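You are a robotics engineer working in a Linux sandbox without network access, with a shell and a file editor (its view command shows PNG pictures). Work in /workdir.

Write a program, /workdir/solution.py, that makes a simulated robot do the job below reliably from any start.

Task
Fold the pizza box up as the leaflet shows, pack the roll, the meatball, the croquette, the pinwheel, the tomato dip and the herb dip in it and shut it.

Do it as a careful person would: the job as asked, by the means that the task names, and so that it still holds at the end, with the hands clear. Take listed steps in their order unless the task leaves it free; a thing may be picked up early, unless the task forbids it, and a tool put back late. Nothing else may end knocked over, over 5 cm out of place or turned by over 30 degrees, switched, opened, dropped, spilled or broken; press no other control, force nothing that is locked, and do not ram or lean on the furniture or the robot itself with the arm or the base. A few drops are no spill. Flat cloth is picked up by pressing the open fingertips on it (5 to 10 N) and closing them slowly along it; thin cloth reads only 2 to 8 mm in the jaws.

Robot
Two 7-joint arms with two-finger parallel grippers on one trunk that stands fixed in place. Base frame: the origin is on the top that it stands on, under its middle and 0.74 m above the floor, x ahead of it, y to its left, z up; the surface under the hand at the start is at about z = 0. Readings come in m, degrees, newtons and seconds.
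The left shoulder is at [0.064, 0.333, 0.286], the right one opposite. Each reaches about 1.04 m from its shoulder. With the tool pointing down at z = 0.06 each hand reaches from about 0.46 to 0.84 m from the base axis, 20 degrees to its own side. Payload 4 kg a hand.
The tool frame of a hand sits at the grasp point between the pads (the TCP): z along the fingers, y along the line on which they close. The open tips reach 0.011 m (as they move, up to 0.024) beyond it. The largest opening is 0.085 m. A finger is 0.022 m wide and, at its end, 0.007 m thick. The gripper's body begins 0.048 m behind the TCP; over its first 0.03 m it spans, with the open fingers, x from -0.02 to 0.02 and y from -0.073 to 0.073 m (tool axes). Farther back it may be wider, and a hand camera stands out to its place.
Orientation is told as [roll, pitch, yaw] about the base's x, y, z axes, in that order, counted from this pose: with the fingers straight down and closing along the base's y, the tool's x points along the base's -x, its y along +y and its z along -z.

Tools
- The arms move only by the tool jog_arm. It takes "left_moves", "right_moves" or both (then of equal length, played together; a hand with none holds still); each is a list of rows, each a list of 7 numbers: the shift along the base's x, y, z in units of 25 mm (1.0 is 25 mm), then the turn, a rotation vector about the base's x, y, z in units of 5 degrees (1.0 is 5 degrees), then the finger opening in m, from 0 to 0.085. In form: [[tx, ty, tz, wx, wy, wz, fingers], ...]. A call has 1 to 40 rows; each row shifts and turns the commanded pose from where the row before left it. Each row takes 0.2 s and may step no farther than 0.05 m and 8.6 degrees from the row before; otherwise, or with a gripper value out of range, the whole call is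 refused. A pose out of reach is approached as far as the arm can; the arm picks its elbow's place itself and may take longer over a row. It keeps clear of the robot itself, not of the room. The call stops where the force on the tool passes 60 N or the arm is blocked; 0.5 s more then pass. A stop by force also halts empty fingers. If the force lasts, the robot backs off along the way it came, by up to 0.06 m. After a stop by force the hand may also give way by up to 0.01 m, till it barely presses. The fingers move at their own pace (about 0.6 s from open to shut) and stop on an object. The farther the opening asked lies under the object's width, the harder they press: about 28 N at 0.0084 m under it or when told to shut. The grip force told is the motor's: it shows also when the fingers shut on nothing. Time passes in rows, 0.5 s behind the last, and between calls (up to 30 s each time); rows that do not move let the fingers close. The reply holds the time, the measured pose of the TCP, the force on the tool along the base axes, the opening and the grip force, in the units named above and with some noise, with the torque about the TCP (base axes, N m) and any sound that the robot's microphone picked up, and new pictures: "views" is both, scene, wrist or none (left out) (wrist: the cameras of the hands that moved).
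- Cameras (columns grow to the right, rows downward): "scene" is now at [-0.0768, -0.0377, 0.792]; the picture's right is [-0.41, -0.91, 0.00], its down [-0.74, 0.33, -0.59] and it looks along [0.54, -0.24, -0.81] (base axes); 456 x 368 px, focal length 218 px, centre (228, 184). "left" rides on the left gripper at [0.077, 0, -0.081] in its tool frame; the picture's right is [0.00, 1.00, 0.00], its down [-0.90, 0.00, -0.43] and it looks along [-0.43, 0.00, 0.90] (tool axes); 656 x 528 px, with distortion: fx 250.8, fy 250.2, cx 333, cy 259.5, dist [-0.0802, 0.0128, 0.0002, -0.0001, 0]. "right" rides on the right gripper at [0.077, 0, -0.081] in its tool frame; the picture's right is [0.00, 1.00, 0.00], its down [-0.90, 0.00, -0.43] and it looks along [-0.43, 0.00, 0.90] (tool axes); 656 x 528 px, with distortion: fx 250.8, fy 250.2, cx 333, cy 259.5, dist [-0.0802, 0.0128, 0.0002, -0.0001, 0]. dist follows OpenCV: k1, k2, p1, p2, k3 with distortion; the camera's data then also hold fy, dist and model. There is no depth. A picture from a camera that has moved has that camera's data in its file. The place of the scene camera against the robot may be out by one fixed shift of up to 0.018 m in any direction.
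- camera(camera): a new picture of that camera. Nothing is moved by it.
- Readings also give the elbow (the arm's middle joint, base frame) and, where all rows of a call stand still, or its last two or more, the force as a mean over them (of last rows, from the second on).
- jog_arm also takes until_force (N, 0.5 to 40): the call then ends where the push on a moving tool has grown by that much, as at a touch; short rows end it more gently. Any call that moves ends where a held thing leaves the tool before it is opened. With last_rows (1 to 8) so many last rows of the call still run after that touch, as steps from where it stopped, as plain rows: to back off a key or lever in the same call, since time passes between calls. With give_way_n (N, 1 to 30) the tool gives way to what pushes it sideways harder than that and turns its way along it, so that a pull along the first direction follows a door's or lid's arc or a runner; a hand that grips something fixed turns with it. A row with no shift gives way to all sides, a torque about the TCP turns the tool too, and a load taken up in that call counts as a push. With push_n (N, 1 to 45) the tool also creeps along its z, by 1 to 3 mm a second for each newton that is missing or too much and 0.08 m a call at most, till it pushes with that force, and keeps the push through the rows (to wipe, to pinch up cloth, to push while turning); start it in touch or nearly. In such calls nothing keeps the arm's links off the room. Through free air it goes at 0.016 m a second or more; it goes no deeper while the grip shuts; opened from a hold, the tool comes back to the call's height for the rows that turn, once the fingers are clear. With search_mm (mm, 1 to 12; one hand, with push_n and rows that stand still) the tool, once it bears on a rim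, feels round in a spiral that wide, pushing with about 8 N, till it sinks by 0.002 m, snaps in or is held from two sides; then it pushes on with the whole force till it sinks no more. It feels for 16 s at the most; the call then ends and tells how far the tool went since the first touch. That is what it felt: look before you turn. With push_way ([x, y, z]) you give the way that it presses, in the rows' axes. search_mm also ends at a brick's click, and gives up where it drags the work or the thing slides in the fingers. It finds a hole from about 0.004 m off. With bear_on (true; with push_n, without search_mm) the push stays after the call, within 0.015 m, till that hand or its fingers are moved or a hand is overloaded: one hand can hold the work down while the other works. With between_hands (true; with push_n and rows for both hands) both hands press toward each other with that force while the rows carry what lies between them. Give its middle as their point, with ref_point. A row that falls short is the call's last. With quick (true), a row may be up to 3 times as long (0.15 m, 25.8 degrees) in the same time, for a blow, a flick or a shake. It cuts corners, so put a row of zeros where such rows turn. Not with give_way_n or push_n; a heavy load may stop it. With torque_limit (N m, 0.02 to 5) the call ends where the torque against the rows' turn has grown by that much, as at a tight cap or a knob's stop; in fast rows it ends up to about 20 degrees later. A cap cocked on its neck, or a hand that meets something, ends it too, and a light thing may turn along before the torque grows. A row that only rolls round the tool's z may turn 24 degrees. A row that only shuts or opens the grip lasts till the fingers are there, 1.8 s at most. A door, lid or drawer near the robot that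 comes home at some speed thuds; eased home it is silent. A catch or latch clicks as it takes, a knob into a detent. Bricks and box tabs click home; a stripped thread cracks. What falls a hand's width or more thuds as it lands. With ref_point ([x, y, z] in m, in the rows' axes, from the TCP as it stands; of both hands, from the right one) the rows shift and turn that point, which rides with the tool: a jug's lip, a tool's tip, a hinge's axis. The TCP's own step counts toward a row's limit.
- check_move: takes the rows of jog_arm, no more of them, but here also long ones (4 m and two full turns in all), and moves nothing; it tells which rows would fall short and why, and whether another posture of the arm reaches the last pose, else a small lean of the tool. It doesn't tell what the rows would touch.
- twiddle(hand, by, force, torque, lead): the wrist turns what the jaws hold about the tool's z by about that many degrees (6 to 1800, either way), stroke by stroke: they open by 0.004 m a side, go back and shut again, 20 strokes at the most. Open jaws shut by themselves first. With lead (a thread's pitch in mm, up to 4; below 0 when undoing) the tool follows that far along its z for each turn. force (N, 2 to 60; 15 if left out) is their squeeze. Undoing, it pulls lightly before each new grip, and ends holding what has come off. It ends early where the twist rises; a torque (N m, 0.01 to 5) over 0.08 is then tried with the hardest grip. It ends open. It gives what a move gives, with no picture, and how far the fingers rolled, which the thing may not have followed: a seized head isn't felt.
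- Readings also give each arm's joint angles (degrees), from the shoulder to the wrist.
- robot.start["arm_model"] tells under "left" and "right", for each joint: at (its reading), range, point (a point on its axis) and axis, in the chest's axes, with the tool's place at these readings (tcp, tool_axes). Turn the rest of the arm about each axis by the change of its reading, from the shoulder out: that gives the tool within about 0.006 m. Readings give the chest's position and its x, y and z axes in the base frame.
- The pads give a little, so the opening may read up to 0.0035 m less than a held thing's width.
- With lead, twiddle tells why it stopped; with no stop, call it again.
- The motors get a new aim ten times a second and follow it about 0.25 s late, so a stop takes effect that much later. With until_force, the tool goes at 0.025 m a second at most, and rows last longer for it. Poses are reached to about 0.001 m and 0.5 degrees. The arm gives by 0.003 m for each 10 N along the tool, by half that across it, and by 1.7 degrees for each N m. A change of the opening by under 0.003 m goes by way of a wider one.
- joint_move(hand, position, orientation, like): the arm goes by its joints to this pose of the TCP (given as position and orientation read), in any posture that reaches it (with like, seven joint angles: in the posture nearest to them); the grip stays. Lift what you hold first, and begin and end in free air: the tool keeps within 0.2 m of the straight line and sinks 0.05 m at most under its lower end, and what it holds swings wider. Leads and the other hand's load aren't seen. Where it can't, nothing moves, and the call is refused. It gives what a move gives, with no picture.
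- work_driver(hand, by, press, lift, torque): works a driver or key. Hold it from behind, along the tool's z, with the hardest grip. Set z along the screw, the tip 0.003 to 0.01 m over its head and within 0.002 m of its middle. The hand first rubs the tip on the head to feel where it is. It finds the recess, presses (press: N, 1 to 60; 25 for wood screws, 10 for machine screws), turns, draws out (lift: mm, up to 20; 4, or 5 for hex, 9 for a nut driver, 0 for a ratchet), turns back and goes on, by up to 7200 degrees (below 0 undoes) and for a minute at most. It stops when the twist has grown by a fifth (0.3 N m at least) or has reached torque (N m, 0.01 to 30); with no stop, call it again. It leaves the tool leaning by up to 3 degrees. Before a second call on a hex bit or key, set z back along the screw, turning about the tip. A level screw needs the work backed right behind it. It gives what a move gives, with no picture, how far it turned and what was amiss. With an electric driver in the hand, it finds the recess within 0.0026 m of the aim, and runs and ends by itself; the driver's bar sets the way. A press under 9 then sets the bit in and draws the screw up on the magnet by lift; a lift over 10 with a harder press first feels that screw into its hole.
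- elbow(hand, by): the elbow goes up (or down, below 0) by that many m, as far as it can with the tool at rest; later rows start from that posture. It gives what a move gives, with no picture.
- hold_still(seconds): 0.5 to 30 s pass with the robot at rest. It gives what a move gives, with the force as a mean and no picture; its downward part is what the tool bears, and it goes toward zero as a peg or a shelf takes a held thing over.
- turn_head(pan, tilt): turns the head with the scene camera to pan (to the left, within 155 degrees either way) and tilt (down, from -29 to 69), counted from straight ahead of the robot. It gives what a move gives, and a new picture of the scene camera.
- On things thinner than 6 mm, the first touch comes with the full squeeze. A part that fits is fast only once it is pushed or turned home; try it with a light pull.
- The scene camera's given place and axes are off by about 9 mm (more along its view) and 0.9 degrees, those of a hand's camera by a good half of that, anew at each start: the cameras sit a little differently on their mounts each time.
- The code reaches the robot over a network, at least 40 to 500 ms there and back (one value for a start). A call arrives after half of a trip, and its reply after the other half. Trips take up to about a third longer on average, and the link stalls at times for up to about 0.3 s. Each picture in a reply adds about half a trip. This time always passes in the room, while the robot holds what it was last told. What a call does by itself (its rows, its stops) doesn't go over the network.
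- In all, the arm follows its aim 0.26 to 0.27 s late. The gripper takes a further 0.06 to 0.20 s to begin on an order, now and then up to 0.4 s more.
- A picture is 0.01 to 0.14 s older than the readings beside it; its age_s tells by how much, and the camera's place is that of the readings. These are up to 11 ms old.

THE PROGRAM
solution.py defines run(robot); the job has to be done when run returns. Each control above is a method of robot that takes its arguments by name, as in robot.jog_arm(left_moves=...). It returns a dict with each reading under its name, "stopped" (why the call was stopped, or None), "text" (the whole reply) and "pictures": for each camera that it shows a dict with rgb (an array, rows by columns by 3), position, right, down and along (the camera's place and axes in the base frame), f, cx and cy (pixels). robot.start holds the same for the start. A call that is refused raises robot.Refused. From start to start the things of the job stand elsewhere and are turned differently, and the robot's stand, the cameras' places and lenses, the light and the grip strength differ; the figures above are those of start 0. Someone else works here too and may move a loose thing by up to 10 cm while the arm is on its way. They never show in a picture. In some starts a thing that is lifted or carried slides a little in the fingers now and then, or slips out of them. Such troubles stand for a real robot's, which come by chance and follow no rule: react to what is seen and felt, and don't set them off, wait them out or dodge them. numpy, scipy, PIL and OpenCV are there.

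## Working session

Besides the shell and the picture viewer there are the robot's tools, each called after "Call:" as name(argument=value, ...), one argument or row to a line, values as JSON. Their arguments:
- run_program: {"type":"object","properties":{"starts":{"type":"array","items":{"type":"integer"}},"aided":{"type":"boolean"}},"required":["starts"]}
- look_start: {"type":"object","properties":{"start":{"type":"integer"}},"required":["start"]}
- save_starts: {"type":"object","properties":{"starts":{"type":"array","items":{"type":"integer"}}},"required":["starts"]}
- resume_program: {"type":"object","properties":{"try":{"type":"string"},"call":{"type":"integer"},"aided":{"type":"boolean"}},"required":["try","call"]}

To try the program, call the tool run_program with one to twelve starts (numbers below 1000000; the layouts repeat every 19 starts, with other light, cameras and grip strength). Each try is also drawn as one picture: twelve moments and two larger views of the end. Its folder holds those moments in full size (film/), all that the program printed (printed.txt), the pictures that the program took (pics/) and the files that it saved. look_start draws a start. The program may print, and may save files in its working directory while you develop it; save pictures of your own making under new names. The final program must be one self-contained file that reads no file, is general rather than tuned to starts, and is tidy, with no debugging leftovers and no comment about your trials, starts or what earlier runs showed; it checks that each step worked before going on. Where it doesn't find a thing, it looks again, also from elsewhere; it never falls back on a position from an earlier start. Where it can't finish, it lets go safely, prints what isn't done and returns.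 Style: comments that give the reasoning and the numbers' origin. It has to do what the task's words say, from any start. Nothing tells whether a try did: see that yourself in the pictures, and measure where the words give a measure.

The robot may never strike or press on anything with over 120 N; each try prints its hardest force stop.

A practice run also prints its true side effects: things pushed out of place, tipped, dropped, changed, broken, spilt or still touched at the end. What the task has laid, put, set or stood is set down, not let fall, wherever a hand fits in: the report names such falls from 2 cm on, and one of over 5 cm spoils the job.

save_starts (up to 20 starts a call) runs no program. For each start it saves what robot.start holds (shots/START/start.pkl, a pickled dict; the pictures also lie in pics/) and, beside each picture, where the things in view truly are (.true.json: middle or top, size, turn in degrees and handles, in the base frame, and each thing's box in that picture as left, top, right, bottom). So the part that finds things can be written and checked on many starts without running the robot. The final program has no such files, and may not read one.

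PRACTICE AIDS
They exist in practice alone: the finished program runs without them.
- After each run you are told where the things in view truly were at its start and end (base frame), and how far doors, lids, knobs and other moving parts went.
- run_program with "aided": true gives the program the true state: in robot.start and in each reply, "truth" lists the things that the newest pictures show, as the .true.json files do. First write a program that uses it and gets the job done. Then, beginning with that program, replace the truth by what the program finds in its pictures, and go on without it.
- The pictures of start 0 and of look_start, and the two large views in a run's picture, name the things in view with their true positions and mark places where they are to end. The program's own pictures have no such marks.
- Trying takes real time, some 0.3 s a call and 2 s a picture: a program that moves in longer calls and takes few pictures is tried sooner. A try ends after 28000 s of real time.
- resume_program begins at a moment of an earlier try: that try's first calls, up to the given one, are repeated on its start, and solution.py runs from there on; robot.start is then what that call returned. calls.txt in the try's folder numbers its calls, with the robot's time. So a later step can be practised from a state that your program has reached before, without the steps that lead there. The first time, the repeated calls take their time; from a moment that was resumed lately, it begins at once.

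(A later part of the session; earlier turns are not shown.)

```bash
cd /workdir && cat src/j_job.py src/k_run.py dev/harness.py
```

```text
# ---------------------------------------------------------------- the job

class Job(Worker):
    def __init__(self, robot):
        super().__init__(robot)
        self.folding, self.closing = folding_steps(), closing_steps()
        self.slots = dict(SLOTS)
        self.done = []
        self.tries = 0

    def take_up(self, step):
        """Choose a hand, a route and the other hand's poses for a step."""
        arms, options = self.arms, []
        for _, choice in choices(arms, step, self.box, self.thing_balls()):
            if choice.margin <= 0:
                continue
            other, helps = OTHER[choice.hand], []
            start = self.box.pose(*choice.route.legs[0][0])
            merit = min(choice.margin, AMPLE) - np.abs(postures(choice.hand, start)[0] - arms.joints(choice.hand)).max() / 90
            for phase, margins in enumerate(choice.helps):
                poses = stack(self.placed([poses[0] for poses in step.helps[phase]]))
                # A hand that holds the box already had best stay, and the more upright it is the better it presses.
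                stays = self.bears_at(other, poses) & (margins > 6)
                merits = (np.minimum(margins, min(choice.margin, AMPLE)) + 15 * stays - 20 * (1 + poses.R[:, 2, 2])
                          - np.abs(postures(other, poses)[0] - arms.joints(other)).max(1) / 180 - 99 * (margins <= 0))
                merit += merits.max() - min(choice.margin, AMPLE)
                helps.append(step.helps[phase][np.argmax(merits)])
            options.append((merit, choice.hand, choice.route, helps))
        if not options:
            raise Failed("the arms cannot do this where the box stands")
        return max(options, key=lambda option: option[0])[1:]

    def bears_at(self, hand, poses):
        here = self.arms.measured(hand)
        return ((self.holder == hand) & (norm(poses.tip - here.tip) < 12)
                & (np.abs(poses.R - self.arms.told[hand].R).max((-1, -2)) < .1))

    def begin(self, step, force=42):
        """Have one hand hold the box down and the other hover where it starts to work."""
        hand, route, helps = self.take_up(step)
        other, spot = OTHER[hand], helps[0][0]
        if not self.bears_at(other, self.box.pose(*spot)):
            self.rise(hand)
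            self.bear_on(other, spot, force)
        self.approach(hand, self.box.pose(*route.legs[0][0]))
        if self.holder != other:
            # The holding hand had to let this one pass.
            self.holder = hand
            self.bear_on(other, spot, force)
        self.look()
        return hand, route, helps

    def finish(self, step, hand, **least):
        """Lift the hand and see that the creases rest at these angles at least."""
        self.rise(hand)
        folds = self.look(step.folds)
        for name, angle in least.items():
            if folds[name] < angle:
                raise Failed("the %s rests at only %.0f degrees" % (name, folds[name]))

    def prise(self, hand, route, length, push, least=45):
        """Lift a flat panel by friction on its 3 mm edge, by that angle at least, so that it stays off the table."""
        arms = self.arms
        for attempt in range(4):
            frame = self.box.child(route.crease.origin, route.crease.yaw)
            arms.move(hand, pusher(frame, route.camera, length + 7, -.7))
            bite, angle = .4 * push, 0
            while angle < 60:
                # The arm is stiffer upward than sideways, so it is told to bite less that way.
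                out, z = (length - bite) * cosd(angle) - .5 * bite * sind(angle), (length - .4 * bite) * sind(angle) - .7
                arms.trace(hand, [pusher(frame, route.camera, out, z)], rest=3)
                force = arms.force(hand) @ frame.R
                felt = np.hypot(force[0], force[2]) if angle else force[0]
                if bite > 28 or angle and felt < 2:
                    break
                angle += 7 if angle or felt > .87 * push else 0
                bite += np.clip(.6 * (push * (1 + .04 * attempt) - felt), -3, 4)
                frame = frame.child((0, .4 * force[1]))
            arms.trace(hand, [pusher(frame, route.camera, length + 9, max(z, 2))], pace=8, rest=0)
            if angle >= least or bite > 28:
                return
        raise Failed("the fingers slipped off the card's edge")

    def push_up(self, step, length):
        """Get under the step's panel and push it along its route."""
        hand, route, _ = self.begin(step)
        if self.box.folds[step.subject] < 14:
            # A crease yields at 0.19 N m, and with a friction of 0.55 a push of 15 N gives that with a margin.
            self.prise(hand, route, length, 15)
            self.look({step.subject: 22})
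        poses = self.placed(route.legs[0])
        self.arms.trace(hand, poses, pace=7, rest=1)
        return hand, poses

    def fold_side(self, step):
        arms = self.arms
        hand, poses = self.push_up(step, 39.5)
        low, depth = poses[-1].tip[2], 0
        while arms.measured(hand).tip[2] > low + 1 and arms.force(hand)[2] < 30 and depth < 16:
            depth += np.clip(arms.measured(hand).tip[2] - low, 1.5, 4)
            arms.trace(hand, [shifted(poses[-1], -depth * Z)], rest=3)
        arms.trace(hand, poses[-2:-7:-1], pace=9, rest=0)
        self.finish(step, hand, **{step.subject: 75})

    def loosen(self, step):
        hand, poses = self.push_up(step, 32)
        self.arms.trace(hand, [raised(poses[0], 20)], pace=9, rest=0)
        self.finish(step, hand, **{step.subject: 12})

    def fold_ear(self, step):
        hand, route, _ = self.begin(step)
        side = PANELS[step.subject].parent
        if self.box.folds[side] < 60:
            self.done = [name for name in self.done if side not in name]
            raise Failed("the %s has sunk" % side)
        stroke, back = map(self.placed, route.legs)
        self.arms.move(hand, stroke[0])
        self.arms.trace(hand, stroke, pace=9)
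        self.arms.trace(hand, back, pace=9, rest=0)
        self.finish(step, hand, **{step.subject: 68})

    def straighten(self, step):
        """Folding the ears pulls the sides open, and the front wall won't roll over unless they are upright."""
        hand, route, _ = self.begin(step)
        self.arms.move(hand, *self.placed(route.legs[0]))
        self.finish(step, hand, **{step.subject: 78})

    def raise_front(self, step):
        hand, route, _ = self.begin(step)
        if 2 * self.box.folds["front wall"] + self.box.folds["wall top"] + self.box.folds["inner wall"] < 16:
            # Under 8.5 N the fingers slip. Over 12.7 N the strip buckles at its last crease, which then takes
            # more than its share of the roll, so that the tabs end too high to lock.
            self.prise(hand, route, 63.5, 10.3, 60)
        self.approach(hand, self.box.pose(*route.legs[1][0]))
        self.look({"front wall": 7, "wall top": 6, "inner wall": 1})
        poses = self.placed(route.legs[1])
        self.arms.move(hand, poses[0])
        self.arms.trace(hand, poses + poses[:3:-1], pace=8)
        self.finish(step, hand, **{"front wall": 8})

    def lock_front(self, step):
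        arms = self.arms
        hand, route, _ = self.begin(step)

        def jaws(*points):
            return self.placed([hook(route.crease, route.camera, out, z, 0, w) for out, z, w in points])

        if self.box.folds["wall top"] + self.box.folds["inner wall"] < 120:
            roll = self.placed(route.legs[0])
            arms.move(hand, roll[0])
            arms.creep(hand, roll[1:])
        arms.move(hand, self.box.pose(*route.legs[1][0]), rest=2)
        self.look({"front wall": 47, "wall top": 56, "inner wall": 30})
        clicks = arms.clicks
        arms.creep(hand, self.placed(route.legs[1][1:]))
        # Both walls with an ear between them measure 9.5. While the tabs stick on the floor, the jaws rise a little.
        for z in np.arange(15, 30, 2.5):
            arms.creep(hand, jaws((-3, z, 0)))
            if arms.measured(hand).w < 11:
                break
        squeezed, z = arms.measured(hand).w < 11, arms.measured(hand).tip[2] - 7
        # They open while they push down, so that the tabs stay over their slots. A press from above clicks them home.
        arms.creep(hand, jaws((-3, z + 4, 0), (-3, z, 0), (-.5, z, 5), (1, z, 8.2), (11, z, 28)))
        arms.move(hand, *jaws((11, 62, 28), (-4, 62, 0)), rest=3)
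        if not squeezed:
            raise Failed("the inner wall did not come up against the front wall")
        self.press(hand, jaws((-4, 43, 0))[0], 18)
        self.finish(step, hand, **({} if arms.clicks >= clicks + 2 else {"front wall": 83}))
        self.fixed = FRONT_LOCKED

    def raise_back(self, step):
        arms = self.arms
        hand, route, _ = self.begin(step, 30)
        take, swing = map(self.placed, route.legs)
        arms.move(hand, *take)
        if arms.grip(hand, 0) < 1.5:
            raise Failed("the fingers missed the flap")
        arms.trace(hand, swing, pace=6)
        arms.grip(hand, 60)
        arms.move(hand, shifted(arms.told[hand], -45 * arms.told[hand].R[:, 2]))
        self.finish(step, hand, **{"back wall": 25})

    def fold_flap(self, step):
        arms = self.arms
        hand, route, _ = self.begin(step, 30)
        tip_over, squeeze = map(self.placed, route.legs)
        arms.move(hand, tip_over[1])
        arms.trace(hand, tip_over[2:] + squeeze, pace=6, rest=5)
        layers = arms.measured(hand).w / CARD
        arms.grip(hand, 75)
        arms.move(hand, shifted(arms.told[hand], -60 * arms.told[hand].R[:, 2]))
        self.finish(step, hand, flap=70)
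        if not 1.4 < layers < 3.2:
            raise Failed("the jaws did not fold the flap flat")

    def fold_wings(self, step):
        hand, route, (other,) = self.take_up(step)
        legs = {hand: route.legs[0], OTHER[hand]: other}
        for hand in HANDS:
            self.rise(hand)
        for hand, leg in legs.items():
            self.approach(hand, self.box.pose(*leg[0]))
            self.holder = hand
        self.look()
        self.arms.trace_both({hand: self.placed(leg + leg[::-1]) for hand, leg in legs.items()}, pace=7)
        self.box = self.box.folded(step.folds)
        for hand in HANDS:
            self.rise(hand)
        self.look(step.folds, doubt=10)

    def packing(self, name, place=None):
        return packing_step(name, *self.slots[name], self.usable_grips(name, place))

    def pack(self, step):
        name = step.subject
        hand, route, _ = self.take_up(self.packing(name))
        self.rise(OTHER[hand])
        self.make_way(OTHER[hand], swept(hand, self.placed(route.legs[0])))
        self.pick_up(name, hand, route.grip)
        self.carry(self.box.pose(*route.legs[0][0]))
        self.look()
        self.set_down(self.box.pose(*route.legs[0][0]))
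        self.packed.append(name)

    def tuck_wings(self, step):
        arms = self.arms
        hand, route, (holding, squeeze) = self.begin(step, 16)
        other, over = OTHER[hand], self.placed(route.legs[0])
        arms.move(hand, over[0])
        arms.trace(hand, over, pace=6)
        # The lid no longer pushes the box along, so the holding hand can go to the other wing.
        arms.move(other, *self.placed(holding[1:]))
        self.box = self.box.folded({"back wall": 90, "lid": 40})
        beside = shifted(squeeze[0], np.sign(squeeze[0].tip) * X * 25)
        arms.travel(other, self.placed([beside]), HOVER, [self.box.balls()])
        self.look()
        arms.move(other, self.box.pose(*squeeze[0]))
        arms.trace_both({hand: self.placed(route.legs[1]), other: self.placed(squeeze)}, pace=6)
        self.rise(other)
        self.finish(step, hand, lid=55)

    def shut_lid(self, step):
        hand, route, _ = self.take_up(step)
        self.approach(hand, self.box.pose(*route.legs[0][0]))
        self.look()
        for pose in self.placed(route.legs[0]):
            self.arms.trace(hand, [pose], pace=6)
            if norm(self.arms.force(hand)) > 25:
                raise Failed("the lid is blocked")
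        # From above, a lid that has sprung up a little looks shut. A shut one lies under the walls' tops.
        self.arms.move(hand, raised(pose, HOVER), rest=15)
        sprung = self.lower(hand, raised(pose, 44), 3, 2)
        self.finish(step, hand, lid=76)
        if sprung:
            raise Failed("the lid does not stay shut")

    def clear_way(self, stations):
        """Set aside the dips that stand where the box or the hands will need to be."""
        card = np.vstack([box.at(place[:2], place[2]).points() for box, way, _ in stations for place in way[::-3]])
        taken = np.ones(COARSE.shape, bool)
        taken[tuple(np.round(COARSE.index(card)).astype(int).T)] = False
        # The fingers work up to 50 beside the card.
        away = ndimage.distance_transform_edt(taken, COARSE.cell) - 50
        last = stations[-1][0].folded({"back wall": 43, "lid": 10, "flap": 96})
        points, self.hover = COARSE.points().reshape(-1, 3), 90
        for name in [name for name in DIPS if name not in self.packed]:
            present = look_up(away, COARSE.index(self.things[name].origin[None]))[0]
            if present > 35:
                continue
            room = np.min([away.ravel(), self.room.space(points) - 10, self.room.inside(self.room.table, points) - 20]
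                          + [norm(points - ball[:3]) - ball[3] - 10 for ball in self.thing_balls(name)]
                          + [norm(points - foot[:3]) - foot[3] - 70 for foot in BODY[BODY[:, 2] == 0]], 0)
            merit = np.minimum(room, 45) - norm(points - self.things[name].origin) / 60
            for end in (self.things[name].origin, last.origin):
                # Where nothing tall stands on the way there and on to the box, the dip can be carried low.
                merit += .5 * np.minimum(self.room.clearance(np.linspace(points, end, 25) + 60 * Z).min(0), 35)
            sources = self.usable_grips(name)
            for index in [index for index in np.argsort(-merit)[::3] if room[index] > max(present, 22)]:
                place = Frame(points[index])
                able = [(hand, grip) for hand in HANDS for grip in sources[hand] if self.grasp(name, hand, grip, place)[1] > 12]
                if able and best_margin(self.arms, self.packing(name, place), last, None) > 8:
                    hand, grip = able[0]
                    goal = self.grasp(name, hand, grip, place)[0]
                    self.make_way(OTHER[hand], swept(hand, [goal]))
                    self.pick_up(name, hand, grip)
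                    self.carry(goal)
                    self.set_down(goal)
                    break

    def let_go(self):
        """Put back what is in the hand, let go of the card and draw the hands back."""
        arms = self.arms
        if arms.load and arms.measured(arms.load[0]).w > KINDS[arms.load[1]].width - 12:
            source = arms.load[2]
            self.carry(source)
            self.set_down(source)
        arms.load = None
        for hand in sorted(HANDS, key=lambda hand: hand == self.holder):
            if arms.measured(hand).w > arms.told[hand].w + 1.5:
                arms.grip(hand, min(arms.measured(hand).w + 20, OPEN))
            self.rise(hand)

    def recover(self):
        """After a mishap, let go and see how things stand."""
        arms, load = self.arms, self.arms.load
        if load:
            self.things[load[1]] = Frame(arms.told[load[0]].tip[:2])
        self.let_go()
        self.look(doubt=15)
        if not load:
            return
        hand, name, _ = load
        arms.grip(hand, OPEN)
        if not self.spot(name, hand):
            self.seek(name, self.things[name].origin)
        spot = self.box.local(self.things[name].origin)[:2]
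        if self.fixed and all(np.abs(spot) < (85, 62)) and not any(self.usable_grips(name).values()):
            # It has fallen into a corner of the box, and takes the slot that is nearest.
            owner = min(KINDS.keys() - self.packed, key=lambda other: norm(spot - self.slots[other][0]))
            self.slots[owner] = self.slots[name]
            self.packed.append(name)

    def remaining(self):
        packing = [self.packing(name) for name in KINDS if name not in self.packed]
        return [rest for rest in ([step for step in group if step.name not in self.done]
                                  for group in self.folding + [packing + self.closing]) if rest]

    def undone(self):
        folding, closing = ([step.name for step in steps if step.name not in self.done]
                            for steps in (sum(self.folding, []), self.closing))
        return folding + ["pack the " + name for name in KINDS if name not in self.packed] + closing

    def work(self):
        """Plan and do what remains; after a mishap let go, look and plan anew."""
        self.survey()
        for mishaps in itertools.count():
            try:
                if mishaps:
                    self.recover()
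                stations = plan_stations(self.arms, self.remaining(), self.box, self.thing_balls(*DIPS))
                if len(stations) > 1 or stations[0][2][0].action != "pack":
                    self.clear_way(stations)
                for _, way, steps in stations:
                    self.move_box(way[-1])
                    for step in steps:
                        self.do(step)
                return
            except Failed as failure:
                self.tries += 1
                if self.tries > 3 or mishaps > 12:
                    raise
                print("Trying again:", failure)

    def do(self, step):
        self.hover = step.hover
        getattr(self, step.action)(step)
        self.done.append(step.name)
        self.tries = 0


def run(robot):
    job = Job(robot)
    try:
        job.work()
    except (Failed, robot.Refused) as failure:
        print("Giving up:", failure)
        print("Not done:", "; ".join(job.undone()))
    try:
        job.let_go()
    except (Failed, robot.Refused) as failure:
        print("The hands could not be drawn back:", failure)
# ---- development harness
import pickle, sys, time, zlib
np.set_printoptions(precision=1,suppress=True,linewidth=200)
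_log=open('log.txt','w'); _pics=open('views.pkl','wb')
def note(*a): print(*[round(float(x),1) if isinstance(x,(float,np.floating)) else x for x in a],file=_log,flush=True)
class Spy:
    def __init__(s,robot): s.r=robot; s.start=robot.start; s.Refused=robot.Refused; s.n=0; s.job=None; s.seen={}; s.recent=[]
    def __getattr__(s,name):
        def call(**kw):
            s.n+=1
            try: r=getattr(s.r,name)(**kw)
            except s.Refused as e:
                note(f'#{s.n} REFUSED',name,e); raise
            if name in('jog_arm','joint_move'):
                j=s.job; j.arms.reply=r; f=sys._getframe(1)
                while f.f_locals.get('self') is j.arms: f=f.f_back
                B=j.box; t=f'#{s.n} {r["clock"]:.0f}s {f.f_code.co_name} '
                quiet=True
                for h in HANDS:
                    if h+'_moves' in kw or kw.get('hand')==h:
                        m=j.arms.measured(h); F=B.R.T@j.arms.force(h)
                        t+=f'{h[0]}{B.local(m.tip)} '+(f'w{m.w:.1f} F{F} ' if name=='jog_arm' else f'JM{np.round(j.arms.joints(h)).astype(int)}')
                        quiet&=norm(F)<2 or f.f_code.co_name=='press'
                    elif j.holder==h and name=='jog_arm': t+=f'H{norm(j.arms.force(h)):.0f} '
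                ex=[l[:140] for l in r['text'].split('\n') if not l.startswith(('left_','right_','clock','chest','head','stops so')) and 'joints allow' not in l]
                note(('!' if ex else '.' if quiet else '-')+t,*ex)
            for c,p in (r.get('pictures') or {}).items():
                s.seen.update({t['name']:t for t in r.get('truth') or []}); s.recent.append(s.n)
                pickle.dump(dict(n=s.n,name=c,cam=dict(p,rgb=cv2.imencode('.jpg',p['rgb'][...,::-1],[1,96,cv2.IMWRITE_JPEG_SAMPLING_FACTOR,cv2.IMWRITE_JPEG_SAMPLING_FACTOR_444])[1]),truth=r.get('truth'),reply={k:v for k,v in s.job.arms.reply.items() if k not in('pictures','truth')}),_pics); _pics.flush()
            return r
        return call
def true_box(seen):
    b=seen.get('pizza box')
    if not b: return None
    P=[(vec(0,-1.75),b['centre'])]+[(vec(*v),seen['pizza box '+n][k]) for n,k,v in (('inside','top',(0,0)),('left side','pivot',(-96.5,-1.75)),('right side','pivot',(96.5,-1.75)),('front wall','pivot',(0,-78.2)),('back wall','pivot',(0,74.7))) if 'pizza box '+n in seen]
    a=np.array([p[0] for p in P]);c=np.array([p[1][:2] for p in P])*1000
    ys=b['yaw']+np.linspace(-.5,.5,21); e=[np.var(c-a@turn(Z,y)[:2,:2].T,0).sum()+.1*(y-b['yaw'])**2 for y in ys]; y=ys[np.argmin(e)]
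    return Box((c-a@turn(Z,y)[:2,:2].T).mean(0),y,{k[10:].replace('lid ',''):v['now'] for k,v in seen.items() if k.startswith('pizza box') and 'now' in v})
def _ab(n): return ''.join(x[0] for x in n.split()).upper()
_fit=fit_box; _fits=[]
def fit_box(*a,**k):
    r=_fit(*a,**k); _fits.append(r); return r
_look=Worker.look; _last={}
def look(self,expected=None,*a,**k):
    s=self.robot; s.seen={}; s.recent=[]; _fits.clear(); before=self.box
    try: return _look(self,expected,*a,**k)
    finally:
        b=self.box; T=true_box(s.seen)
        pickle.dump(dict(look=s.n,views=list(s.recent),before=(before.origin,before.yaw,before.folds),expected=expected,fixed=self.fixed,args=(a,k),mounts={c:vars(m) for c,m in self.mounts.items()},after=(b.origin,b.yaw,b.folds)),_pics); _pics.flush()
        t=f'L#{s.n} ({b.origin[0]:.0f},{b.origin[1]:.0f},{b.yaw:.1f}) met'+'/'.join(f'{f[1]*100:.0f}' for f in _fits)
        if T: t+=f' err{T.local(b.origin)[:2]} {wrap(b.yaw-T.yaw):.1f}'
        for n in CREASES:
            tr=T.folds[n] if T and any(q[10:].replace('lid ','')==n for q in s.seen) else None
            if abs(b.folds[n]-_last.get(n,0))>5 or n in (expected or {}) or (tr is not None and abs(tr-b.folds[n])>7): _last[n]=b.folds[n]; t+=f' {_ab(n)}={b.folds[n]:.0f}'+('' if tr is None else f'({tr:.0f})')
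        note(t)
Worker.look=look
def _tn(self,r):
    S=self.robot.seen
    note(f'T#{self.robot.n}',*[f"{n[:3]}({f.origin[0]:.0f},{f.origin[1]:.0f})"+(f"e{norm((f.origin-np.array(S[n]['centre'])*1000)[:2]):.1f}"+(f"y{(f.yaw-S[n]['yaw']+90)%180-90:.0f}" if n=='croquette' else '')+(f" tilt{S[n]['tilt']} z{S[n]['centre'][2]}" if S[n].get('tilt',0)>8 else '') if n in S else '') for n,f in r.items()])
_find=Worker.find; _spot=Worker.spot
def find(self,*a):
    r=_find(self,*a); _tn(self,r); return r
def spot(self,name,*a,**k):
    self.robot.seen={}; r=_spot(self,name,*a,**k); _tn(self,{name:self.things[name]})
    if not r: note('FAILED spot',name)
    return r
Worker.find=find; Worker.spot=spot
_plan=plan_stations
def plan_stations(*a):
    t=time.process_time(); st=_plan(*a)
    note(f'PLAN {time.process_time()-t:.0f}s',' | '.join(f"({b.origin[0]:.0f},{b.origin[1]:.0f},{b.yaw:.0f}) {len(ss)}" for b,w,ss in st)); return st
_trace=Arms.trace
def trace(self,hand,poses,*a,**k):
    if sys._getframe(1).f_code.co_name not in DETAIL: return _trace(self,hand,poses,*a,**k)
    for p in poses:
        _trace(self,hand,[p],*a,**k); s=self.robot; s.seen={}
        for c in HANDS: s.camera(camera=c)
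        F={k[10:].replace('lid ',''):v['now'] for k,v in s.seen.items() if k.startswith('pizza box') and 'now' in v}
        note('  ',*[f'{_ab(n)}={v:.0f}' for n,v in F.items() if abs(v-_last.get('t'+n,0))>1.5]); _last.update({'t'+n:v for n,v in F.items() if abs(v-_last.get('t'+n,0))>1.5})
Arms.trace=trace
_hist={}
def mark(j,name):
    note(f'== {name} at call {j.robot.n}')
    P=lambda f:(f.origin,f.yaw)
    if 'room' not in _hist: _hist['room']=(j.room.table,j.room.free.clip(-99,99).astype(np.int8),j.room.heights.astype(np.int16))
    _hist[j.robot.n]=dict(n=j.robot.n,box=(*P(j.box),j.box.folds),things={k:P(f) for k,f in j.things.items()},mounts={c:dict(vars(m)) for c,m in j.mounts.items()},told={h:tuple(p) for h,p in j.arms.told.items()},plain=dict(packed=list(j.packed),fixed=j.fixed,done=list(j.done),holder=j.holder,hover=j.hover))
    pickle.dump(_hist,open('hist.pkl','wb'))
def _wrap(name,label):
    f=getattr(Job,name)
    def g(self,*a):
        n=self.robot.n
        try: r=f(self,*a)
        except Failed as e: note(f'FAILED #{self.robot.n}',label(*a),':',e); raise (SystemError('stop') if STOP and STOP in label(*a) else e)
        if self.robot.n>n: mark(self,label(*a))
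        if STOP and STOP in label(*a): raise SystemError('stop')
        return r
    setattr(Job,name,g)
def _restore(j):
    d,room=pickle.loads(zlib.decompress(RESUME)); j.robot.n=d['n']; j.box=Box(*d['box']); j.things={k:Frame(*f) for k,f in d['things'].items()}
    for c,m in d['mounts'].items(): vars(j.mounts.setdefault(c,Mount(c))).update(m)
    j.arms.told={h:Pose(*p) for h,p in d['told'].items()}; vars(j).update(d['plain'])
    j.room.table=room[0]; j.room.free=room[1].astype(float); j.room.heights=room[2]; j.room.set_heights(room[2])
if RESUME: Job.survey=_restore
_wrap('do',lambda s:s.name); _wrap('survey',lambda:'survey'); _wrap('clear_way',lambda s:'cleared'); _wrap('move_box',lambda g:'moved')
def run(robot):
    import traceback, resource
    spy=Spy(robot); j=spy.job=Job(spy)
    try: j.work(); note('DONE')
    except Exception as e: note('EXC',repr(e),[f'{f.name}:{f.lineno}' for f in traceback.extract_tb(e.__traceback__)][1:])
    try: j.let_go()
    except Exception as e: note('EXC2',repr(e))
    note('END',f'{j.arms.reply["clock"]:.0f}s cpu {time.process_time():.0f} mem {resource.getrusage(0).ru_maxrss//1024}')
_both=Arms.trace_both
def trace_both(self,routes,*a,**k):
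    if sys._getframe(1).f_code.co_name+'2' not in DETAIL: return _both(self,routes,*a,**k)
    for i in range(len(routes['left'])):
        _both(self,{h:[r[i]] for h,r in routes.items()},*a,**k); s=self.robot; s.seen={}
        for c in HANDS+('scene',): s.camera(camera=c)
        T=true_box(s.seen); B=s.job.box
        if T: note('  ',B.local(T.origin)[:2],wrap(T.yaw-B.yaw),*[f'{_ab(n)}={T.folds[n]:.0f}' for n in ['back wall','lid']+WINGS])
Arms.trace_both=trace_both
```

```bash
cd /workdir && cat src/d_sight.py src/e_things.py src/f_room.py
```

```text
# ---------------------------------------------------------------- seeing the box

RIGID = dict.fromkeys(CREASES, .05)
# The near edge of the shut fingertips, (8.5, 0, 24.2) in the tool's axes, in the axes of the hand's camera.
FINGERTIPS = vec(0, 16.6, 124)


def brownness(rgb):
    """About 0 on grey and 0.3 to 0.6 on card, in light and shade alike."""
    return (rgb[..., 0] - rgb[..., 2]) / (rgb[..., 0] + rgb[..., 2] + 12)


def hue(rgb):
    """0 is red, 60 yellow and 120 green; card has about 37."""
    red, green, blue = np.moveaxis(rgb, -1, 0)
    return np.degrees(np.arctan2(np.sqrt(3) * (green - blue), 2 * red - green - blue))


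def cardness(rgb):
    return np.clip((brownness(rgb) - .12) / .1, 0, 1) * (np.abs(hue(rgb) - 37) < 18)


class Grid:
    """Square cells on the table; the first index runs along x, the second along y."""

    def __init__(self, low, high, cell):
        self.low, self.cell = vec(*low[:2]), cell
        self.axes = [np.arange(a, b, cell, dtype=np.float32) for a, b in zip(low[:2], high[:2])]
        self.shape = tuple(map(len, self.axes))

    def points(self, z=0.0):
        return np.stack(np.broadcast_arrays(self.axes[0][:, None], self.axes[1], np.float32(z)), -1)

    def index(self, points):
        return (np.asarray(points)[..., :2] - self.low) / self.cell

    def paint(self, polygons):
        mask = np.zeros(self.shape, np.uint8)
        for polygon in polygons:
            cv2.fillPoly(mask, [np.round(self.index(polygon)[:, ::-1]).astype(np.int32)], 1)
        return mask


class Mount:
    """How far a camera sits from where it is said to be: a shift and a turn in its own axes, with their covariance."""

    def __init__(self, name):
        self.error = np.zeros(6)
        self.covariance = np.diag(vec(12, 12, 18, .9, .9, .9) if name == "scene" else vec(3.5, 3.5, 9, .5, .5, .5)) ** 2
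        # What is left of the error after calibration.
        self.play = np.diag(np.repeat((1.5, .2) if name == "scene" else (.3, .1), 3)) ** 2


class View:
    """A picture with its camera."""

    def __init__(self, picture, mount, robot_balls):
        self.mount, self.robot_balls = mount, robot_balls
        self.given_place = np.array(picture["position"]) * 1000
        self.given_axes = np.array([picture[axis] for axis in ("right", "down", "along")], float).T
        self.focal = vec(picture["f"], picture.get("fy") or picture["f"])
        self.centre = vec(picture["cx"], picture["cy"])
        self.dist = np.zeros(5) if picture.get("dist") is None else np.array(picture["dist"], float)
        self.rgb = cv2.GaussianBlur(np.ascontiguousarray(picture["rgb"], np.uint8), (0, 0), .7)

        # Table, walls and floor are grey, so the palest pixels tell the colour cast.
        coarse = self.rgb[::4, ::4].astype(float)
        lit = coarse[(coarse.min(-1) > 45) & (coarse.max(-1) < 250)]
        pale = lit[lit.min(-1) > .68 * lit.max(-1)]
        self.gain = np.median(pale[:, 1:2] / pale, 0).astype(np.float32) if len(pale) > 200 else np.ones(3, np.float32)
        self.mask_robot()

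    def mask_robot(self):
        """Note for every fourth pixel whether the robot itself is out of the way."""
        shape = self.rgb[::4, ::4].shape[:2]
        pixels = np.indices(shape)[::-1].reshape(2, -1).T * 4.0
        flat = cv2.undistortPoints(((pixels - self.centre) / self.focal)[:, None], np.eye(3), self.dist)[:, 0]
        self.rays = unit(np.c_[flat, np.ones(len(flat))])
        rays = self.rays @ self.axes.T
        clear = np.ones(len(rays), bool)
        for offset, radius in zip(self.robot_balls[:, :3] - self.place, self.robot_balls[:, 3]):
            if norm(offset) > radius + 25:
                clear &= rays @ offset < np.sqrt(offset @ offset - radius ** 2)
        self.clear = clear.reshape(shape).astype(np.float32)

    @property
    def place(self):
        return self.given_place + self.given_axes @ self.mount.error[:3]

    @property
    def axes(self):
        return self.given_axes @ turn(self.mount.error[3:])

    def pixels(self, points):
        local = (points - self.place) @ self.axes
        x, y = np.moveaxis(np.clip(local[..., :2] / np.maximum(local[..., 2:], 1e-3), -4, 4), -1, 0)
        k1, k2, p1, p2, k3 = self.dist
        r2 = x * x + y * y
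        scale = np.where(r2 < 6, 1 + r2 * (k1 + r2 * (k2 + r2 * k3)), 1)
        return np.stack([x * scale + 2 * p1 * x * y + p2 * (r2 + 2 * x * x),
                         y * scale + 2 * p2 * x * y + p1 * (r2 + 2 * y * y)], -1) * self.focal + self.centre

    def colours(self, pixels):
        """Colours without the cast at an array (rows, columns, 2) of pixels, and which of them are in clear view."""
        pixels = pixels.astype(np.float32)
        rgb = cv2.remap(self.rgb, pixels, None, cv2.INTER_LINEAR) * self.gain
        return rgb, cv2.remap(self.clear, pixels / 4, None, cv2.INTER_LINEAR) > .99

    def misfit(self, box):
        """For every fourth pixel in clear view, how far it fails to show card just where the model has it."""
        clear = self.clear.ravel() > 0
        rays, seen = self.rays[clear] @ self.axes.T, cardness(self.rgb[::4, ::4] * self.gain).ravel()[clear]
        return np.where(np.isfinite(box.first_hit(self.place, rays)), 1 - seen, seen * ~box.mirrored(self.place, rays))

    def shadow(self, points):
        """Where the lines of sight through these points meet the table."""
        rays = points - self.place
        return self.place + rays * self.place[2] / np.maximum(-rays[..., 2:], 1)


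def sight_fingertips(views):
    """Correct a hand camera's mount by where its pictures show the shut fingertips.

    Things far away cannot tell a shift of the camera from a turn, but together with this near mark they can.
    """
    view, mount = views[0], views[0].mount
    column, row = (view.centre + view.focal * FINGERTIPS[:2] / FINGERTIPS[2]).astype(int) - (110, 70)
    # The background changes from view to view, and the fingers stay.
    shade = np.median([np.log(v.rgb[row:row + 190, column:column + 220].mean(-1) + 20) for v in views], 0)
    # Their picture: grey pads 23 px wide with a dark seam, and 12 px lower the black fingers, 57 px wide.
    shape = np.ones((45, 71), np.float32)
    shape[10:, 24:47] = .4
    shape[22:, 7:24] = shape[22:, 47:64] = shape[10:, 34:37] = 0
    matches = []
    # The camera may sit up to 40 nearer or farther than it is said to.
    for scale in np.geomspace(.75, 1.5, 25):
        scaled = cv2.resize(shape, None, fx=scale, fy=scale, interpolation=cv2.INTER_AREA)
        _, score, _, corner = cv2.minMaxLoc(cv2.matchTemplate(shade.astype(np.float32), scaled, cv2.TM_CCOEFF_NORMED))
        matches.append((score, scale, *np.round(corner + scale * vec(35, 10)).astype(int)))
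    _, scale, x, y = max(matches)
    seam = ndimage.gaussian_filter1d(shade[y + 3:y + 14].mean(0), 1.2, order=2)[x - 4:x + 5]
    fall = -np.gradient(shade[:, x - 5:x + 6].mean(1))[y - 4:y + 5]
    finer = [np.average(np.arange(-4, 5), weights=np.maximum(f - .6 * f.max(), 1e-9)) for f in (seam, fall)]
    seen = (vec(column + x, row + y) + finer - view.centre) / view.focal
    across = np.c_[np.eye(3, 2), np.r_[-seen, 1]]
    slopes = np.c_[across, np.radians(np.cross(FINGERTIPS, across))]
    noise = np.diag(vec(.15, .3, 4)) ** 2
    gain = mount.covariance @ slopes.T @ np.linalg.inv(slopes @ mount.covariance @ slopes.T + noise)
    mount.error = gain @ (across @ FINGERTIPS - FINGERTIPS * Z / scale)
    mount.covariance = mount.covariance - gain @ slopes @ mount.covariance


def contour(box, view):
    """The points of the box's rims that show as edges in a view.

    Returns them, the directions across the edges, whether there is no card behind them, and how far each
    moves across its edge with the box's x, y and yaw, with each fold and with the camera's six errors.
    """
    R, shift = box.placements()
    middle = dot(R[RIM_PANEL], RIM[:, None]) + shift[RIM_PANEL]
    outward, face = dot(R[RIM_PANEL], RIM_NORMAL[:, None]), R[RIM_PANEL, :, 2]
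    sight = middle - view.place
    # Of a rim's two corners, the one between a face in view and a face turned away is the edge.
    face = face * -np.sign(dot(outward, sight) * dot(face, sight))[:, None]
    points = middle + CARD / 2 * face
    across = unit(np.cross(np.cross(outward, face), sight))
    across *= np.sign(dot(across, outward + face))[:, None]

    # How far behind each point the line of sight just beside it first meets card.
    near, far = [points + beside * across - view.place for beside in (1.5, 5)]
    mirrored = box.mirrored(view.place, near) | box.mirrored(view.place, far)
    near, far = [(box.first_hit(view.place, rays) - 1) * norm(rays) for rays in (near, far)]
    keep = ((near > 8) & (far > 0) & (np.isinf(near) == np.isinf(far)) & view.colours(view.pixels(points)[None])[1][0]
            & ~(mirrored & (points[:, 2] < 6)))
    points, across, panel = points[keep], across[keep], RIM_PANEL[keep]
    hinges = dot(R[1:], np.array([(*PANELS[name].hinge, CARD / 2) for name in CREASES])[:, None]) + shift[1:]
    bearings = np.array([PANELS[name].outward for name in CREASES])
    axes = dot(R[1:], np.c_[sind(bearings), -cosd(bearings), 0 * bearings][:, None])
    slopes = np.c_[across[:, :2], np.radians(np.cross(points - box.origin, across)[:, 2]),
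                   np.radians(dot(np.cross(points[:, None] - hinges, across[:, None]), axes)) * MOVED_BY[panel],
                   -across @ view.axes, -np.radians(np.cross(points - view.place, across) @ view.axes)]
    return points, across, (np.isinf(far) & ~mirrored)[keep], slopes


def edge_offsets(view, points, across, outline, doubt):
    """How far across from each point the picture shows an edge, how plain it is (0 to 1) and a pixel's size there."""
    at = view.pixels(points)
    per_mm = view.pixels(points + across) - at
    pixel = 1 / norm(per_mm)
    reach = 2.5 * doubt + 3 * pixel
    shares = np.linspace(-1, 1, 41)
    half = np.maximum(1.2 * pixel, reach / 30)
    (inner, inner_clear), (outer, outer_clear), (beyond, _) = [
        view.colours(at[:, None] + (reach[:, None] * shares + side * half[:, None])[..., None] * per_mm[:, None])
        for side in (-1, 1, 3)]
    contrast = norm(inner - outer) / (norm(inner).mean(1, keepdims=True) + 30)
    # On the outline card gives way to grey; where card lies over card only the brightness changes.
    greying = np.clip((brownness(inner) - brownness(outer)) / .12, 0, 1) * (1 - .8 * cardness(beyond))
    strength = (contrast * np.where(outline[:, None], greying, 1) * np.clip(brownness(inner) / .15, 0, 1)
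                * inner_clear * outer_clear)
    best = np.argmax(strength * np.exp(-1.5 * shares ** 2), 1)
    rows = np.arange(len(points))
    peak = strength[rows, best]
    weights = np.maximum(strength - .6 * peak[:, None], 0) * (np.abs(shares - shares[best, None]) * reach[:, None]
                                                             < 2 * half[:, None])
    return (weights @ shares) / (weights.sum(1) + 1e-9) * reach, np.clip((peak - .04) / .08, 0, 1), pixel


def fit_box(box, views, doubt, fold_doubts, calibrate=False):
    """Move and fold the model until its edges lie on those in the pictures.

    The doubts say how far the place and each fold may be out. With `calibrate` the cameras keep their
    corrections. Returns the box and the share of its outline that was met.
    """
    mounts = list(dict.fromkeys(view.mount for view in views))
    prior = np.hstack([box.origin[:2], box.yaw, [box.folds[name] for name in CREASES]] + [m.error for m in mounts])
    covariance = block_diag(np.diag(vec(doubt, doubt, doubt / 2.5, *(fold_doubts[name] for name in CREASES))) ** 2,
                            *(mount.covariance if calibrate else mount.play for mount in mounts))
    known, state, count = np.linalg.inv(covariance), prior.copy(), 3 + len(CREASES)
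    parts = {mount: slice(count + 6 * k, count + 6 * k + 6) for k, mount in enumerate(mounts)}
    for narrowing in (1, 1, .6, .35, .2, .1, .05, .05):
        measured = []
        for view in views:
            points, across, outline, slopes = contour(box, view)
            if not len(points):
                continue
            rows = np.c_[slopes[:, :count], np.zeros((len(points), 6 * len(mounts)))]
            rows[:, parts[view.mount]] = slopes[:, count:]
            wide = np.sqrt(dot(rows @ covariance, rows)) * narrowing
            offsets, plain, pixel = edge_offsets(view, points, across, outline, wide)
            noise = np.hypot(.5, .5 * pixel)
            # Neighbouring points share their errors, so each counts as a fraction of a measurement.
            measured.append((rows, offsets, plain * np.where(outline, .25, .08) / noise ** 2, 1.5 * noise + .5 * wide,
                             outline))
        if not measured:
            raise Failed("no camera sees the box")
        rows, offsets, weights, scales, outline = map(np.concatenate, zip(*measured))
        step = np.zeros(len(state))
        for _ in range(6):
            trust = weights / (1 + ((offsets - rows @ step) / scales) ** 2) ** 1.5
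            information = rows.T @ (rows * trust[:, None]) + known
            step = np.linalg.solve(information, rows.T @ (trust * offsets) + known @ (prior - state))
        state += step
        box = Box(state[:2], state[2], dict(zip(CREASES, state[3:count])))
        for mount, part in parts.items():
            mount.error = state[part].copy()
    for mount, part in parts.items():
        if calibrate:
            mount.covariance = np.linalg.inv(information)[part, part]
        else:
            mount.error = prior[part]
    met = (np.abs(offsets - rows @ step) < 2 * scales) & (weights > 0) & outline
    return box, met.sum() / (outline.sum() + 5)


def search_box(box, views):
    """The box, folded as it is, wherever it stands: its outline is slid and turned over the brown in the pictures."""
    table, patch = Grid((-350, -900), (900, 900), 8), Grid((-400, -400), (401, 401), 8)
    browns, found = [], []
    for view in views:
        rgb, clear = view.colours(view.pixels(table.points()))
        browns.append(((2 * cardness(rgb) - 1) * clear).astype(np.float32))
    for yaw in range(0, 360, 5):
        score = 0
        outlines = Box(box.origin, yaw, box.folds).outlines()
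        for view, brown in zip(views, browns):
            shape = patch.paint([view.shadow(outline) - box.origin for outline in outlines])
            score = score + cv2.filter2D(brown, -1, shape.astype(np.float32), borderType=cv2.BORDER_CONSTANT)
        found.append((score.max(), Box(table.points().reshape(-1, 3)[np.argmax(score)], yaw, box.folds)))
    # The outline is nearly the same end for end, so the edges decide among the best of each quarter turn.
    guesses = []
    for _, guess in sorted(found, key=lambda entry: -entry[0]):
        if all(abs(wrap(guess.yaw - other.yaw)) > 70 for other in guesses):
            guesses.append(guess)
    return max((fit_box(guess, views, 10, RIGID) for guess in guesses), key=lambda fit: fit[1])[0]



def recognise(before, expected, fixed, views, doubt):
    """The box in new pictures, given how it was, the folds that should have changed since and those that can't."""
    before = before.folded(fixed)
    guess = before.folded({**expected, **fixed})
    loose = {name: 15 if name in expected else .6 * doubt for name in CREASES if guess.folds[name] and name not in fixed}
    box, met = fit_box(guess, views, 2.5, {**RIGID, **loose})
    # The box may have moved farther, or the card may not have folded. Wrong edges can pass for right ones,
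    # so another fit has to explain plainly more of the pictures' area.
    halfway = guess.folded({name: (guess.folds[name] + before.folds[name]) / 2 for name in CREASES})
    for start in [guess] + [halfway, before] * bool(expected) + ([search_box(guess, views)] if met < .7 else []):
        other, other_met = fit_box(start, views, doubt + 5, {**RIGID, **loose})
        gain = np.concatenate([view.misfit(box) - view.misfit(other) for view in views])
        if gain.sum() > 20 + .4 * np.abs(gain).sum() - 500 * (other_met - met):
            box, met = other, other_met
    return Box(box.origin, box.yaw, {**fixed, **{name: box.folds[name] for name in loose}})

# ---------------------------------------------------------------- seeing the things to pack

# width: across the grip; length: the other way; foot: height of what it stands on at first;
# level: height of its outline over the table; colour: hue, vividness and lightness, as measured.
Kind = namedtuple("Kind", "width length foot level paint colour")
KINDS = {
    "tomato dip": Kind(49, 49, 0, 30, "red", (7, 40, 182)),
    "herb dip": Kind(49, 49, 0, 30, "green", (105, 21, 152)),
    "roll": Kind(42, 42, 4, 17, "baked", (40, 48, 145)),
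    "meatball": Kind(35, 35, 4, 18, "baked", (25, 57, 68)),
    "croquette": Kind(27, 46, 4, 18, "baked", (35.5, 73, 147)),
    "pinwheel": Kind(43, 43, 4, 21, "baked", (33.5, 43, 151)),
}
DIPS = ["tomato dip", "herb dip"]
# The range of hues and the least vividness that count as each paint; card reaches a vividness of about 28.
PAINTS = {"red": (-20, 15, 8), "green": (75, 170, 3), "baked": (14, 55, 30)}


def vividness(rgb):
    return 100 * np.ptp(rgb, axis=-1) / (rgb.max(-1) + rgb.min(-1) + 12)


def blobs(views, grid, paint, level):
    """Patches of a paint, about as large as a dip, that the views agree on. Gives frames, colours and plainness."""
    low, high, least = PAINTS[paint]
    votes, seen, colour = np.zeros(grid.shape), np.zeros(grid.shape), np.zeros(grid.shape + (3,))
    for view in views:
        rgb, clear = view.colours(view.pixels(grid.points(level)))
        # A view counts by how steeply it looks down.
        weight = clear * (view.place[2] / norm(grid.points() - view.place)) ** 4
        vote = weight * np.clip((vividness(rgb) - least) / 6, 0, 1) * (low < hue(rgb)) * (hue(rgb) < high)
        votes, seen, colour = votes + vote, seen + weight, colour + rgb * vote[..., None]
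    share = (votes / (seen + .02)) ** 2
    response = ndimage.gaussian_filter(share, 10 / grid.cell) - ndimage.gaussian_filter(share, 20 / grid.cell)
    found = []
    for cell in zip(*np.nonzero((response > .08) & (response == ndimage.maximum_filter(response, 40 / grid.cell)))):
        offsets = grid.points() - grid.points()[cell]
        weight = share * (norm(offsets) < 30)
        middle = np.average(offsets.reshape(-1, 3), 0, weight.ravel())
        spread = np.cov(offsets.reshape(-1, 3).T, aweights=weight.ravel())
        rgb = colour[norm(offsets) < 12].sum(0) / votes[norm(offsets) < 12].sum()
        found.append((Frame(grid.points()[cell] + middle, azimuth(np.linalg.eigh(spread)[1][:, -1])),
                      vec(hue(rgb), vividness(rgb), rgb.max()), response[cell]))
    return found


def find_things(views, near, allowed):
    """Where things lie: for each name of `near` that is found, a frame at its foot with x along its length.

    `near` gives a point and how far from it the thing is likely to be; `allowed` tells if it can lie at a point.
    """
    places = {}
    for paint in sorted({KINDS[name].paint for name in near}):
        names = [name for name in near if KINDS[name].paint == paint]
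        points, reaches = map(np.array, zip(*(near[name] for name in names)))
        # Someone may have moved a thing by 100.
        grid = Grid(points.min(0) - reaches.max() - 140, points.max(0) + reaches.max() + 140, 1.5 + reaches.max() / 400)
        found = [blob for blob in blobs(views, grid, paint, KINDS[names[0]].level) if allowed(blob[0].origin)]
        unlike, costs = np.zeros((2, len(names), len(found)))
        for (row, name), (column, (frame, colour, plain)) in itertools.product(enumerate(names), enumerate(found)):
            usual, beyond = vec(*KINDS[name].colour), norm((frame.origin - points[row])[:2]) - reaches[row]
            if paint == "baked":
                unlike[row, column] = norm(np.r_[(colour - usual)[:2] / (3, 10), np.log(colour[2] / usual[2]) / .4])
            costs[row, column] = np.clip(beyond / 12, 0, 4) - 12 * plain
        for row, column in zip(*linear_sum_assignment(unlike + costs)):
            if unlike[row, column] < 4:
                frame = found[column][0]
                places[names[row]] = Frame((*frame.origin[:2], KINDS[names[row]].foot), frame.yaw)
    return places


def pinpoint(view, name, point, others):
    """A thing's exact place in a close view, by its outline; its mirror image and glare pull its colour aside.

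    It is sought within 130 of the point and away from the points `others`. Returns a frame at its foot, or None.
    """
    kind, grid = KINDS[name], Grid(point - 160, point + 160, 1)
    rgb, clear = view.colours(view.pixels(grid.points(kind.level)))
    slopes = np.array(np.gradient(ndimage.gaussian_filter(np.log(rgb + 15), (1, 1, 0)), axis=(0, 1)))
    low, high, least = PAINTS[kind.paint]
    painted = ndimage.gaussian_filter(1.0 * (low - 10 < hue(rgb)) * (hue(rgb) < high) * (vividness(rgb) > least / 2), 8)
    likely = np.minimum(painted, .6) - .6 - norm(grid.points(point[2]) - point) / 1500
    likely[norm(grid.points(point[2]) - point) > 130] = -1
    for other in others:
        likely[norm(grid.points(other[2]) - other) < 25] = -1
    edges = {}
    for bearing in range(0, 180, 10):
        across = norm(slopes[0] * cosd(bearing) + slopes[1] * sind(bearing))
        edges[bearing] = clear * np.tanh(across / .04) * (across / (np.hypot(*norm(slopes)) + 1e-6)) ** 8
    # True outlines score 0.75 and more, chance ones up to about 0.55.
    best, angles = (.6, None), np.arange(0, 360, 10)
    for yaw in range(0, 180, 6) if kind.length > kind.width else [0]:
        # A circle, or for the croquette a rectangle with round corners. A dip's label is 2.7 inside its rim.
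        ring, power = np.c_[cosd(angles), sind(angles)], 2 if kind.length == kind.width else 4
        ring /= np.sum(ring ** power, 1, keepdims=True) ** (1 / power)
        half = vec(kind.length, kind.width) / 2 - 2.7 * (kind.paint != "baked")
        bearings = np.round((azimuth((ring ** (power - 1) / half).T) + yaw) / 10).astype(int) % 18 * 10
        cells = np.round(ring * half @ turn(Z, yaw)[:2, :2].T).astype(int)
        score = likely + np.mean([np.roll(edges[b], -cell, (0, 1)) for b, cell in zip(bearings, cells)], 0)
        if score.max() > best[0]:
            best = score.max(), Frame(grid.points(kind.foot).reshape(-1, 3)[np.argmax(score)], yaw)
    return best[1]


# ---------------------------------------------------------------- the room

FINE, COARSE = (Grid((-360, -940), (760, 941), cell) for cell in (4, 10))
TALLEST = 290.0  # The leaflets, the tallest things on the table, stand 265 high.
CALM = .02  # Bare table and soft shadows change their brightness by less than this share from cell to cell.


def steepness(view):
    """How fast a view's brightness changes along x and along y of the table; infinite where it can't see."""
    rgb, clear = view.colours(view.pixels(FINE.points()))
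    sharp, soft = (np.array(np.gradient(ndimage.gaussian_filter(np.log(rgb + 15), (blur, blur, 0)), axis=(0, 1)))
                   for blur in (.8, 4))
    # A shadow's soft edge stays as steep when it is blurred.
    slopes = np.minimum(norm(sharp), 1.3 * norm(sharp - soft)) / 3 ** .5
    return np.where(ndimage.binary_erosion(clear, iterations=3), slopes, np.inf).astype(np.float32)


def wide_parts(mask):
    """The parts of a mask that are over 35 wide and larger than a hand."""
    labels = ndimage.label(ndimage.binary_opening(mask, disc(4)))[0]
    return (labels > 0) & (np.bincount(labels.ravel()) * FINE.cell ** 2 > 20000)[labels]


def look_up(field, index):
    return ndimage.map_coordinates(field, np.moveaxis(index, -1, 0).reshape(field.ndim, -1), order=1,
                                   mode="nearest").reshape(index.shape[:-1])


class Room:
    """Where the table is free and how much room the arms have."""

    def __init__(self):
        self.table = np.array([(0, -510), (300, 510)], float)
        self.free = None
        self.set_heights(np.zeros(COARSE.shape))

    def set_heights(self, heights):
        self.heights = heights
        # A wall may stand at either end of the table. Ahead and behind, the robot was given room to move.
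        self.walls = np.array([(-200, min(self.table[0, 1], -510)), np.maximum(self.table[1] + (15, 0), (600, 510))])
        levels = np.arange(0, 900, COARSE.cell, dtype=np.float32)
        solid = levels < heights[..., None]
        self.field = np.full(solid.shape, 200, np.float32)
        for level, layer in zip(levels, np.moveaxis(solid, -1, 0)):
            if layer.any():
                across = ndimage.distance_transform_edt(~layer, COARSE.cell).astype(np.float32)
                np.minimum(self.field, np.hypot(across[..., None], levels - level), self.field)
        for *middle, radius in BODY.astype(np.float32):
            across = norm(COARSE.points(middle[2]) - np.array(middle))
            np.minimum(self.field, np.hypot(across[..., None], levels - middle[2]) - radius, self.field)

    @staticmethod
    def inside(rectangle, points):
        return np.minimum(points[..., :2] - rectangle[0], rectangle[1] - points[..., :2]).min(-1)

    def clearance(self, points):
        """How far points in the air are from walls, the robot's trunk and all that stands on the table."""
        index = np.concatenate([COARSE.index(points), points[..., 2:] / COARSE.cell], -1)
        return np.minimum(look_up(self.field, index), self.inside(self.walls, points))

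    def space(self, points):
        """How far points on the table are from walls and from all that stands there, box and dips apart."""
        return np.minimum(look_up(self.free, FINE.index(points)), self.inside(self.walls, points))

    def survey(self, views, box, things):
        """Map the table. What lies in its plane shows at the same place in all views, and what stands up doesn't."""
        slopes = np.array([steepness(view) for view in views])
        calm_in = norm(np.moveaxis(slopes, 1, -1)) < 1.5 * CALM
        slopes.sort(0)
        slopes = np.take_along_axis(slopes, np.isfinite(slopes).sum(0)[None] // 2, 0)[0]
        calm = np.hypot(*slopes) < CALM

        def around(points, radius):
            return np.any([norm(FINE.points(point[2]) - point) < radius for point in points], 0)

        # The blank and the dips will be moved, and the robot's feet are known. Edges spread by about 14 in the map.
        known = (ndimage.binary_dilation(FINE.paint(box.outlines()), disc(4)) | around(BODY[BODY[:, 2] == 0, :3], 80)
                 | around([things[name].origin for name in things if not KINDS[name].foot], 50))

        # The table's edges are the nearest straight lines that run right across the map.
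        for axis in (0, 1):
            span = (-500, 500) if axis == 0 else self.table[:, 0]
            counted = ~known & (np.abs(FINE.points()[..., 1 - axis] - np.mean(span)) < np.ptp(span) / 2)
            line = (counted & (slopes[axis] > .6 * CALM) & (slopes[1 - axis] < .5 * slopes[axis])).sum(1 - axis)
            gap = (counted & (slopes[axis] < .6 * CALM)).sum(1 - axis)
            edges = FINE.axes[axis][(line > 3 * gap) & (line * FINE.cell > .45 * np.ptp(span))]
            self.table[:, axis] = (edges[edges < box.origin[axis]].max(initial=FINE.axes[axis][0]),
                                   edges[edges > box.origin[axis]].min(initial=FINE.axes[axis][-1]))
        empty = wide_parts(calm | known | (self.inside(self.table, FINE.points()) < 10))
        self.free = (ndimage.distance_transform_edt(empty) - ndimage.distance_transform_edt(~empty) + 1) * FINE.cell

        # Nothing is taller than the lowest line of sight that passes over it and meets bare table.
        free = look_up(self.free, FINE.index(COARSE.points()))
        taken, levels = free < 3, np.arange(15, TALLEST, 10)
        # A tall thing would be smeared widely over the map, so narrow patches are low.
        heights = taken * np.clip(-8 * ndimage.minimum_filter(free, 11), 15, TALLEST)
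        columns = COARSE.points()[taken][:, None] + levels[:, None] * Z
        for view, bare in zip(views, calm_in):
            bare = wide_parts(bare & empty & (self.inside(self.table, FINE.points()) > 0)).astype(np.float32)
            passes = look_up(bare, FINE.index(view.shadow(columns))) > .9
            heights[taken] = np.minimum(heights[taken], np.where(passes, levels, TALLEST).min(1))
        for name in things:
            if KINDS[name].foot:
                # The tray is 11 high and reaches up to 55 from what lies on it.
                heights[taken & (norm(COARSE.points() - things[name].origin) < 75)] = 15
        self.set_heights(ndimage.maximum_filter(heights, footprint=disc(1)))
```

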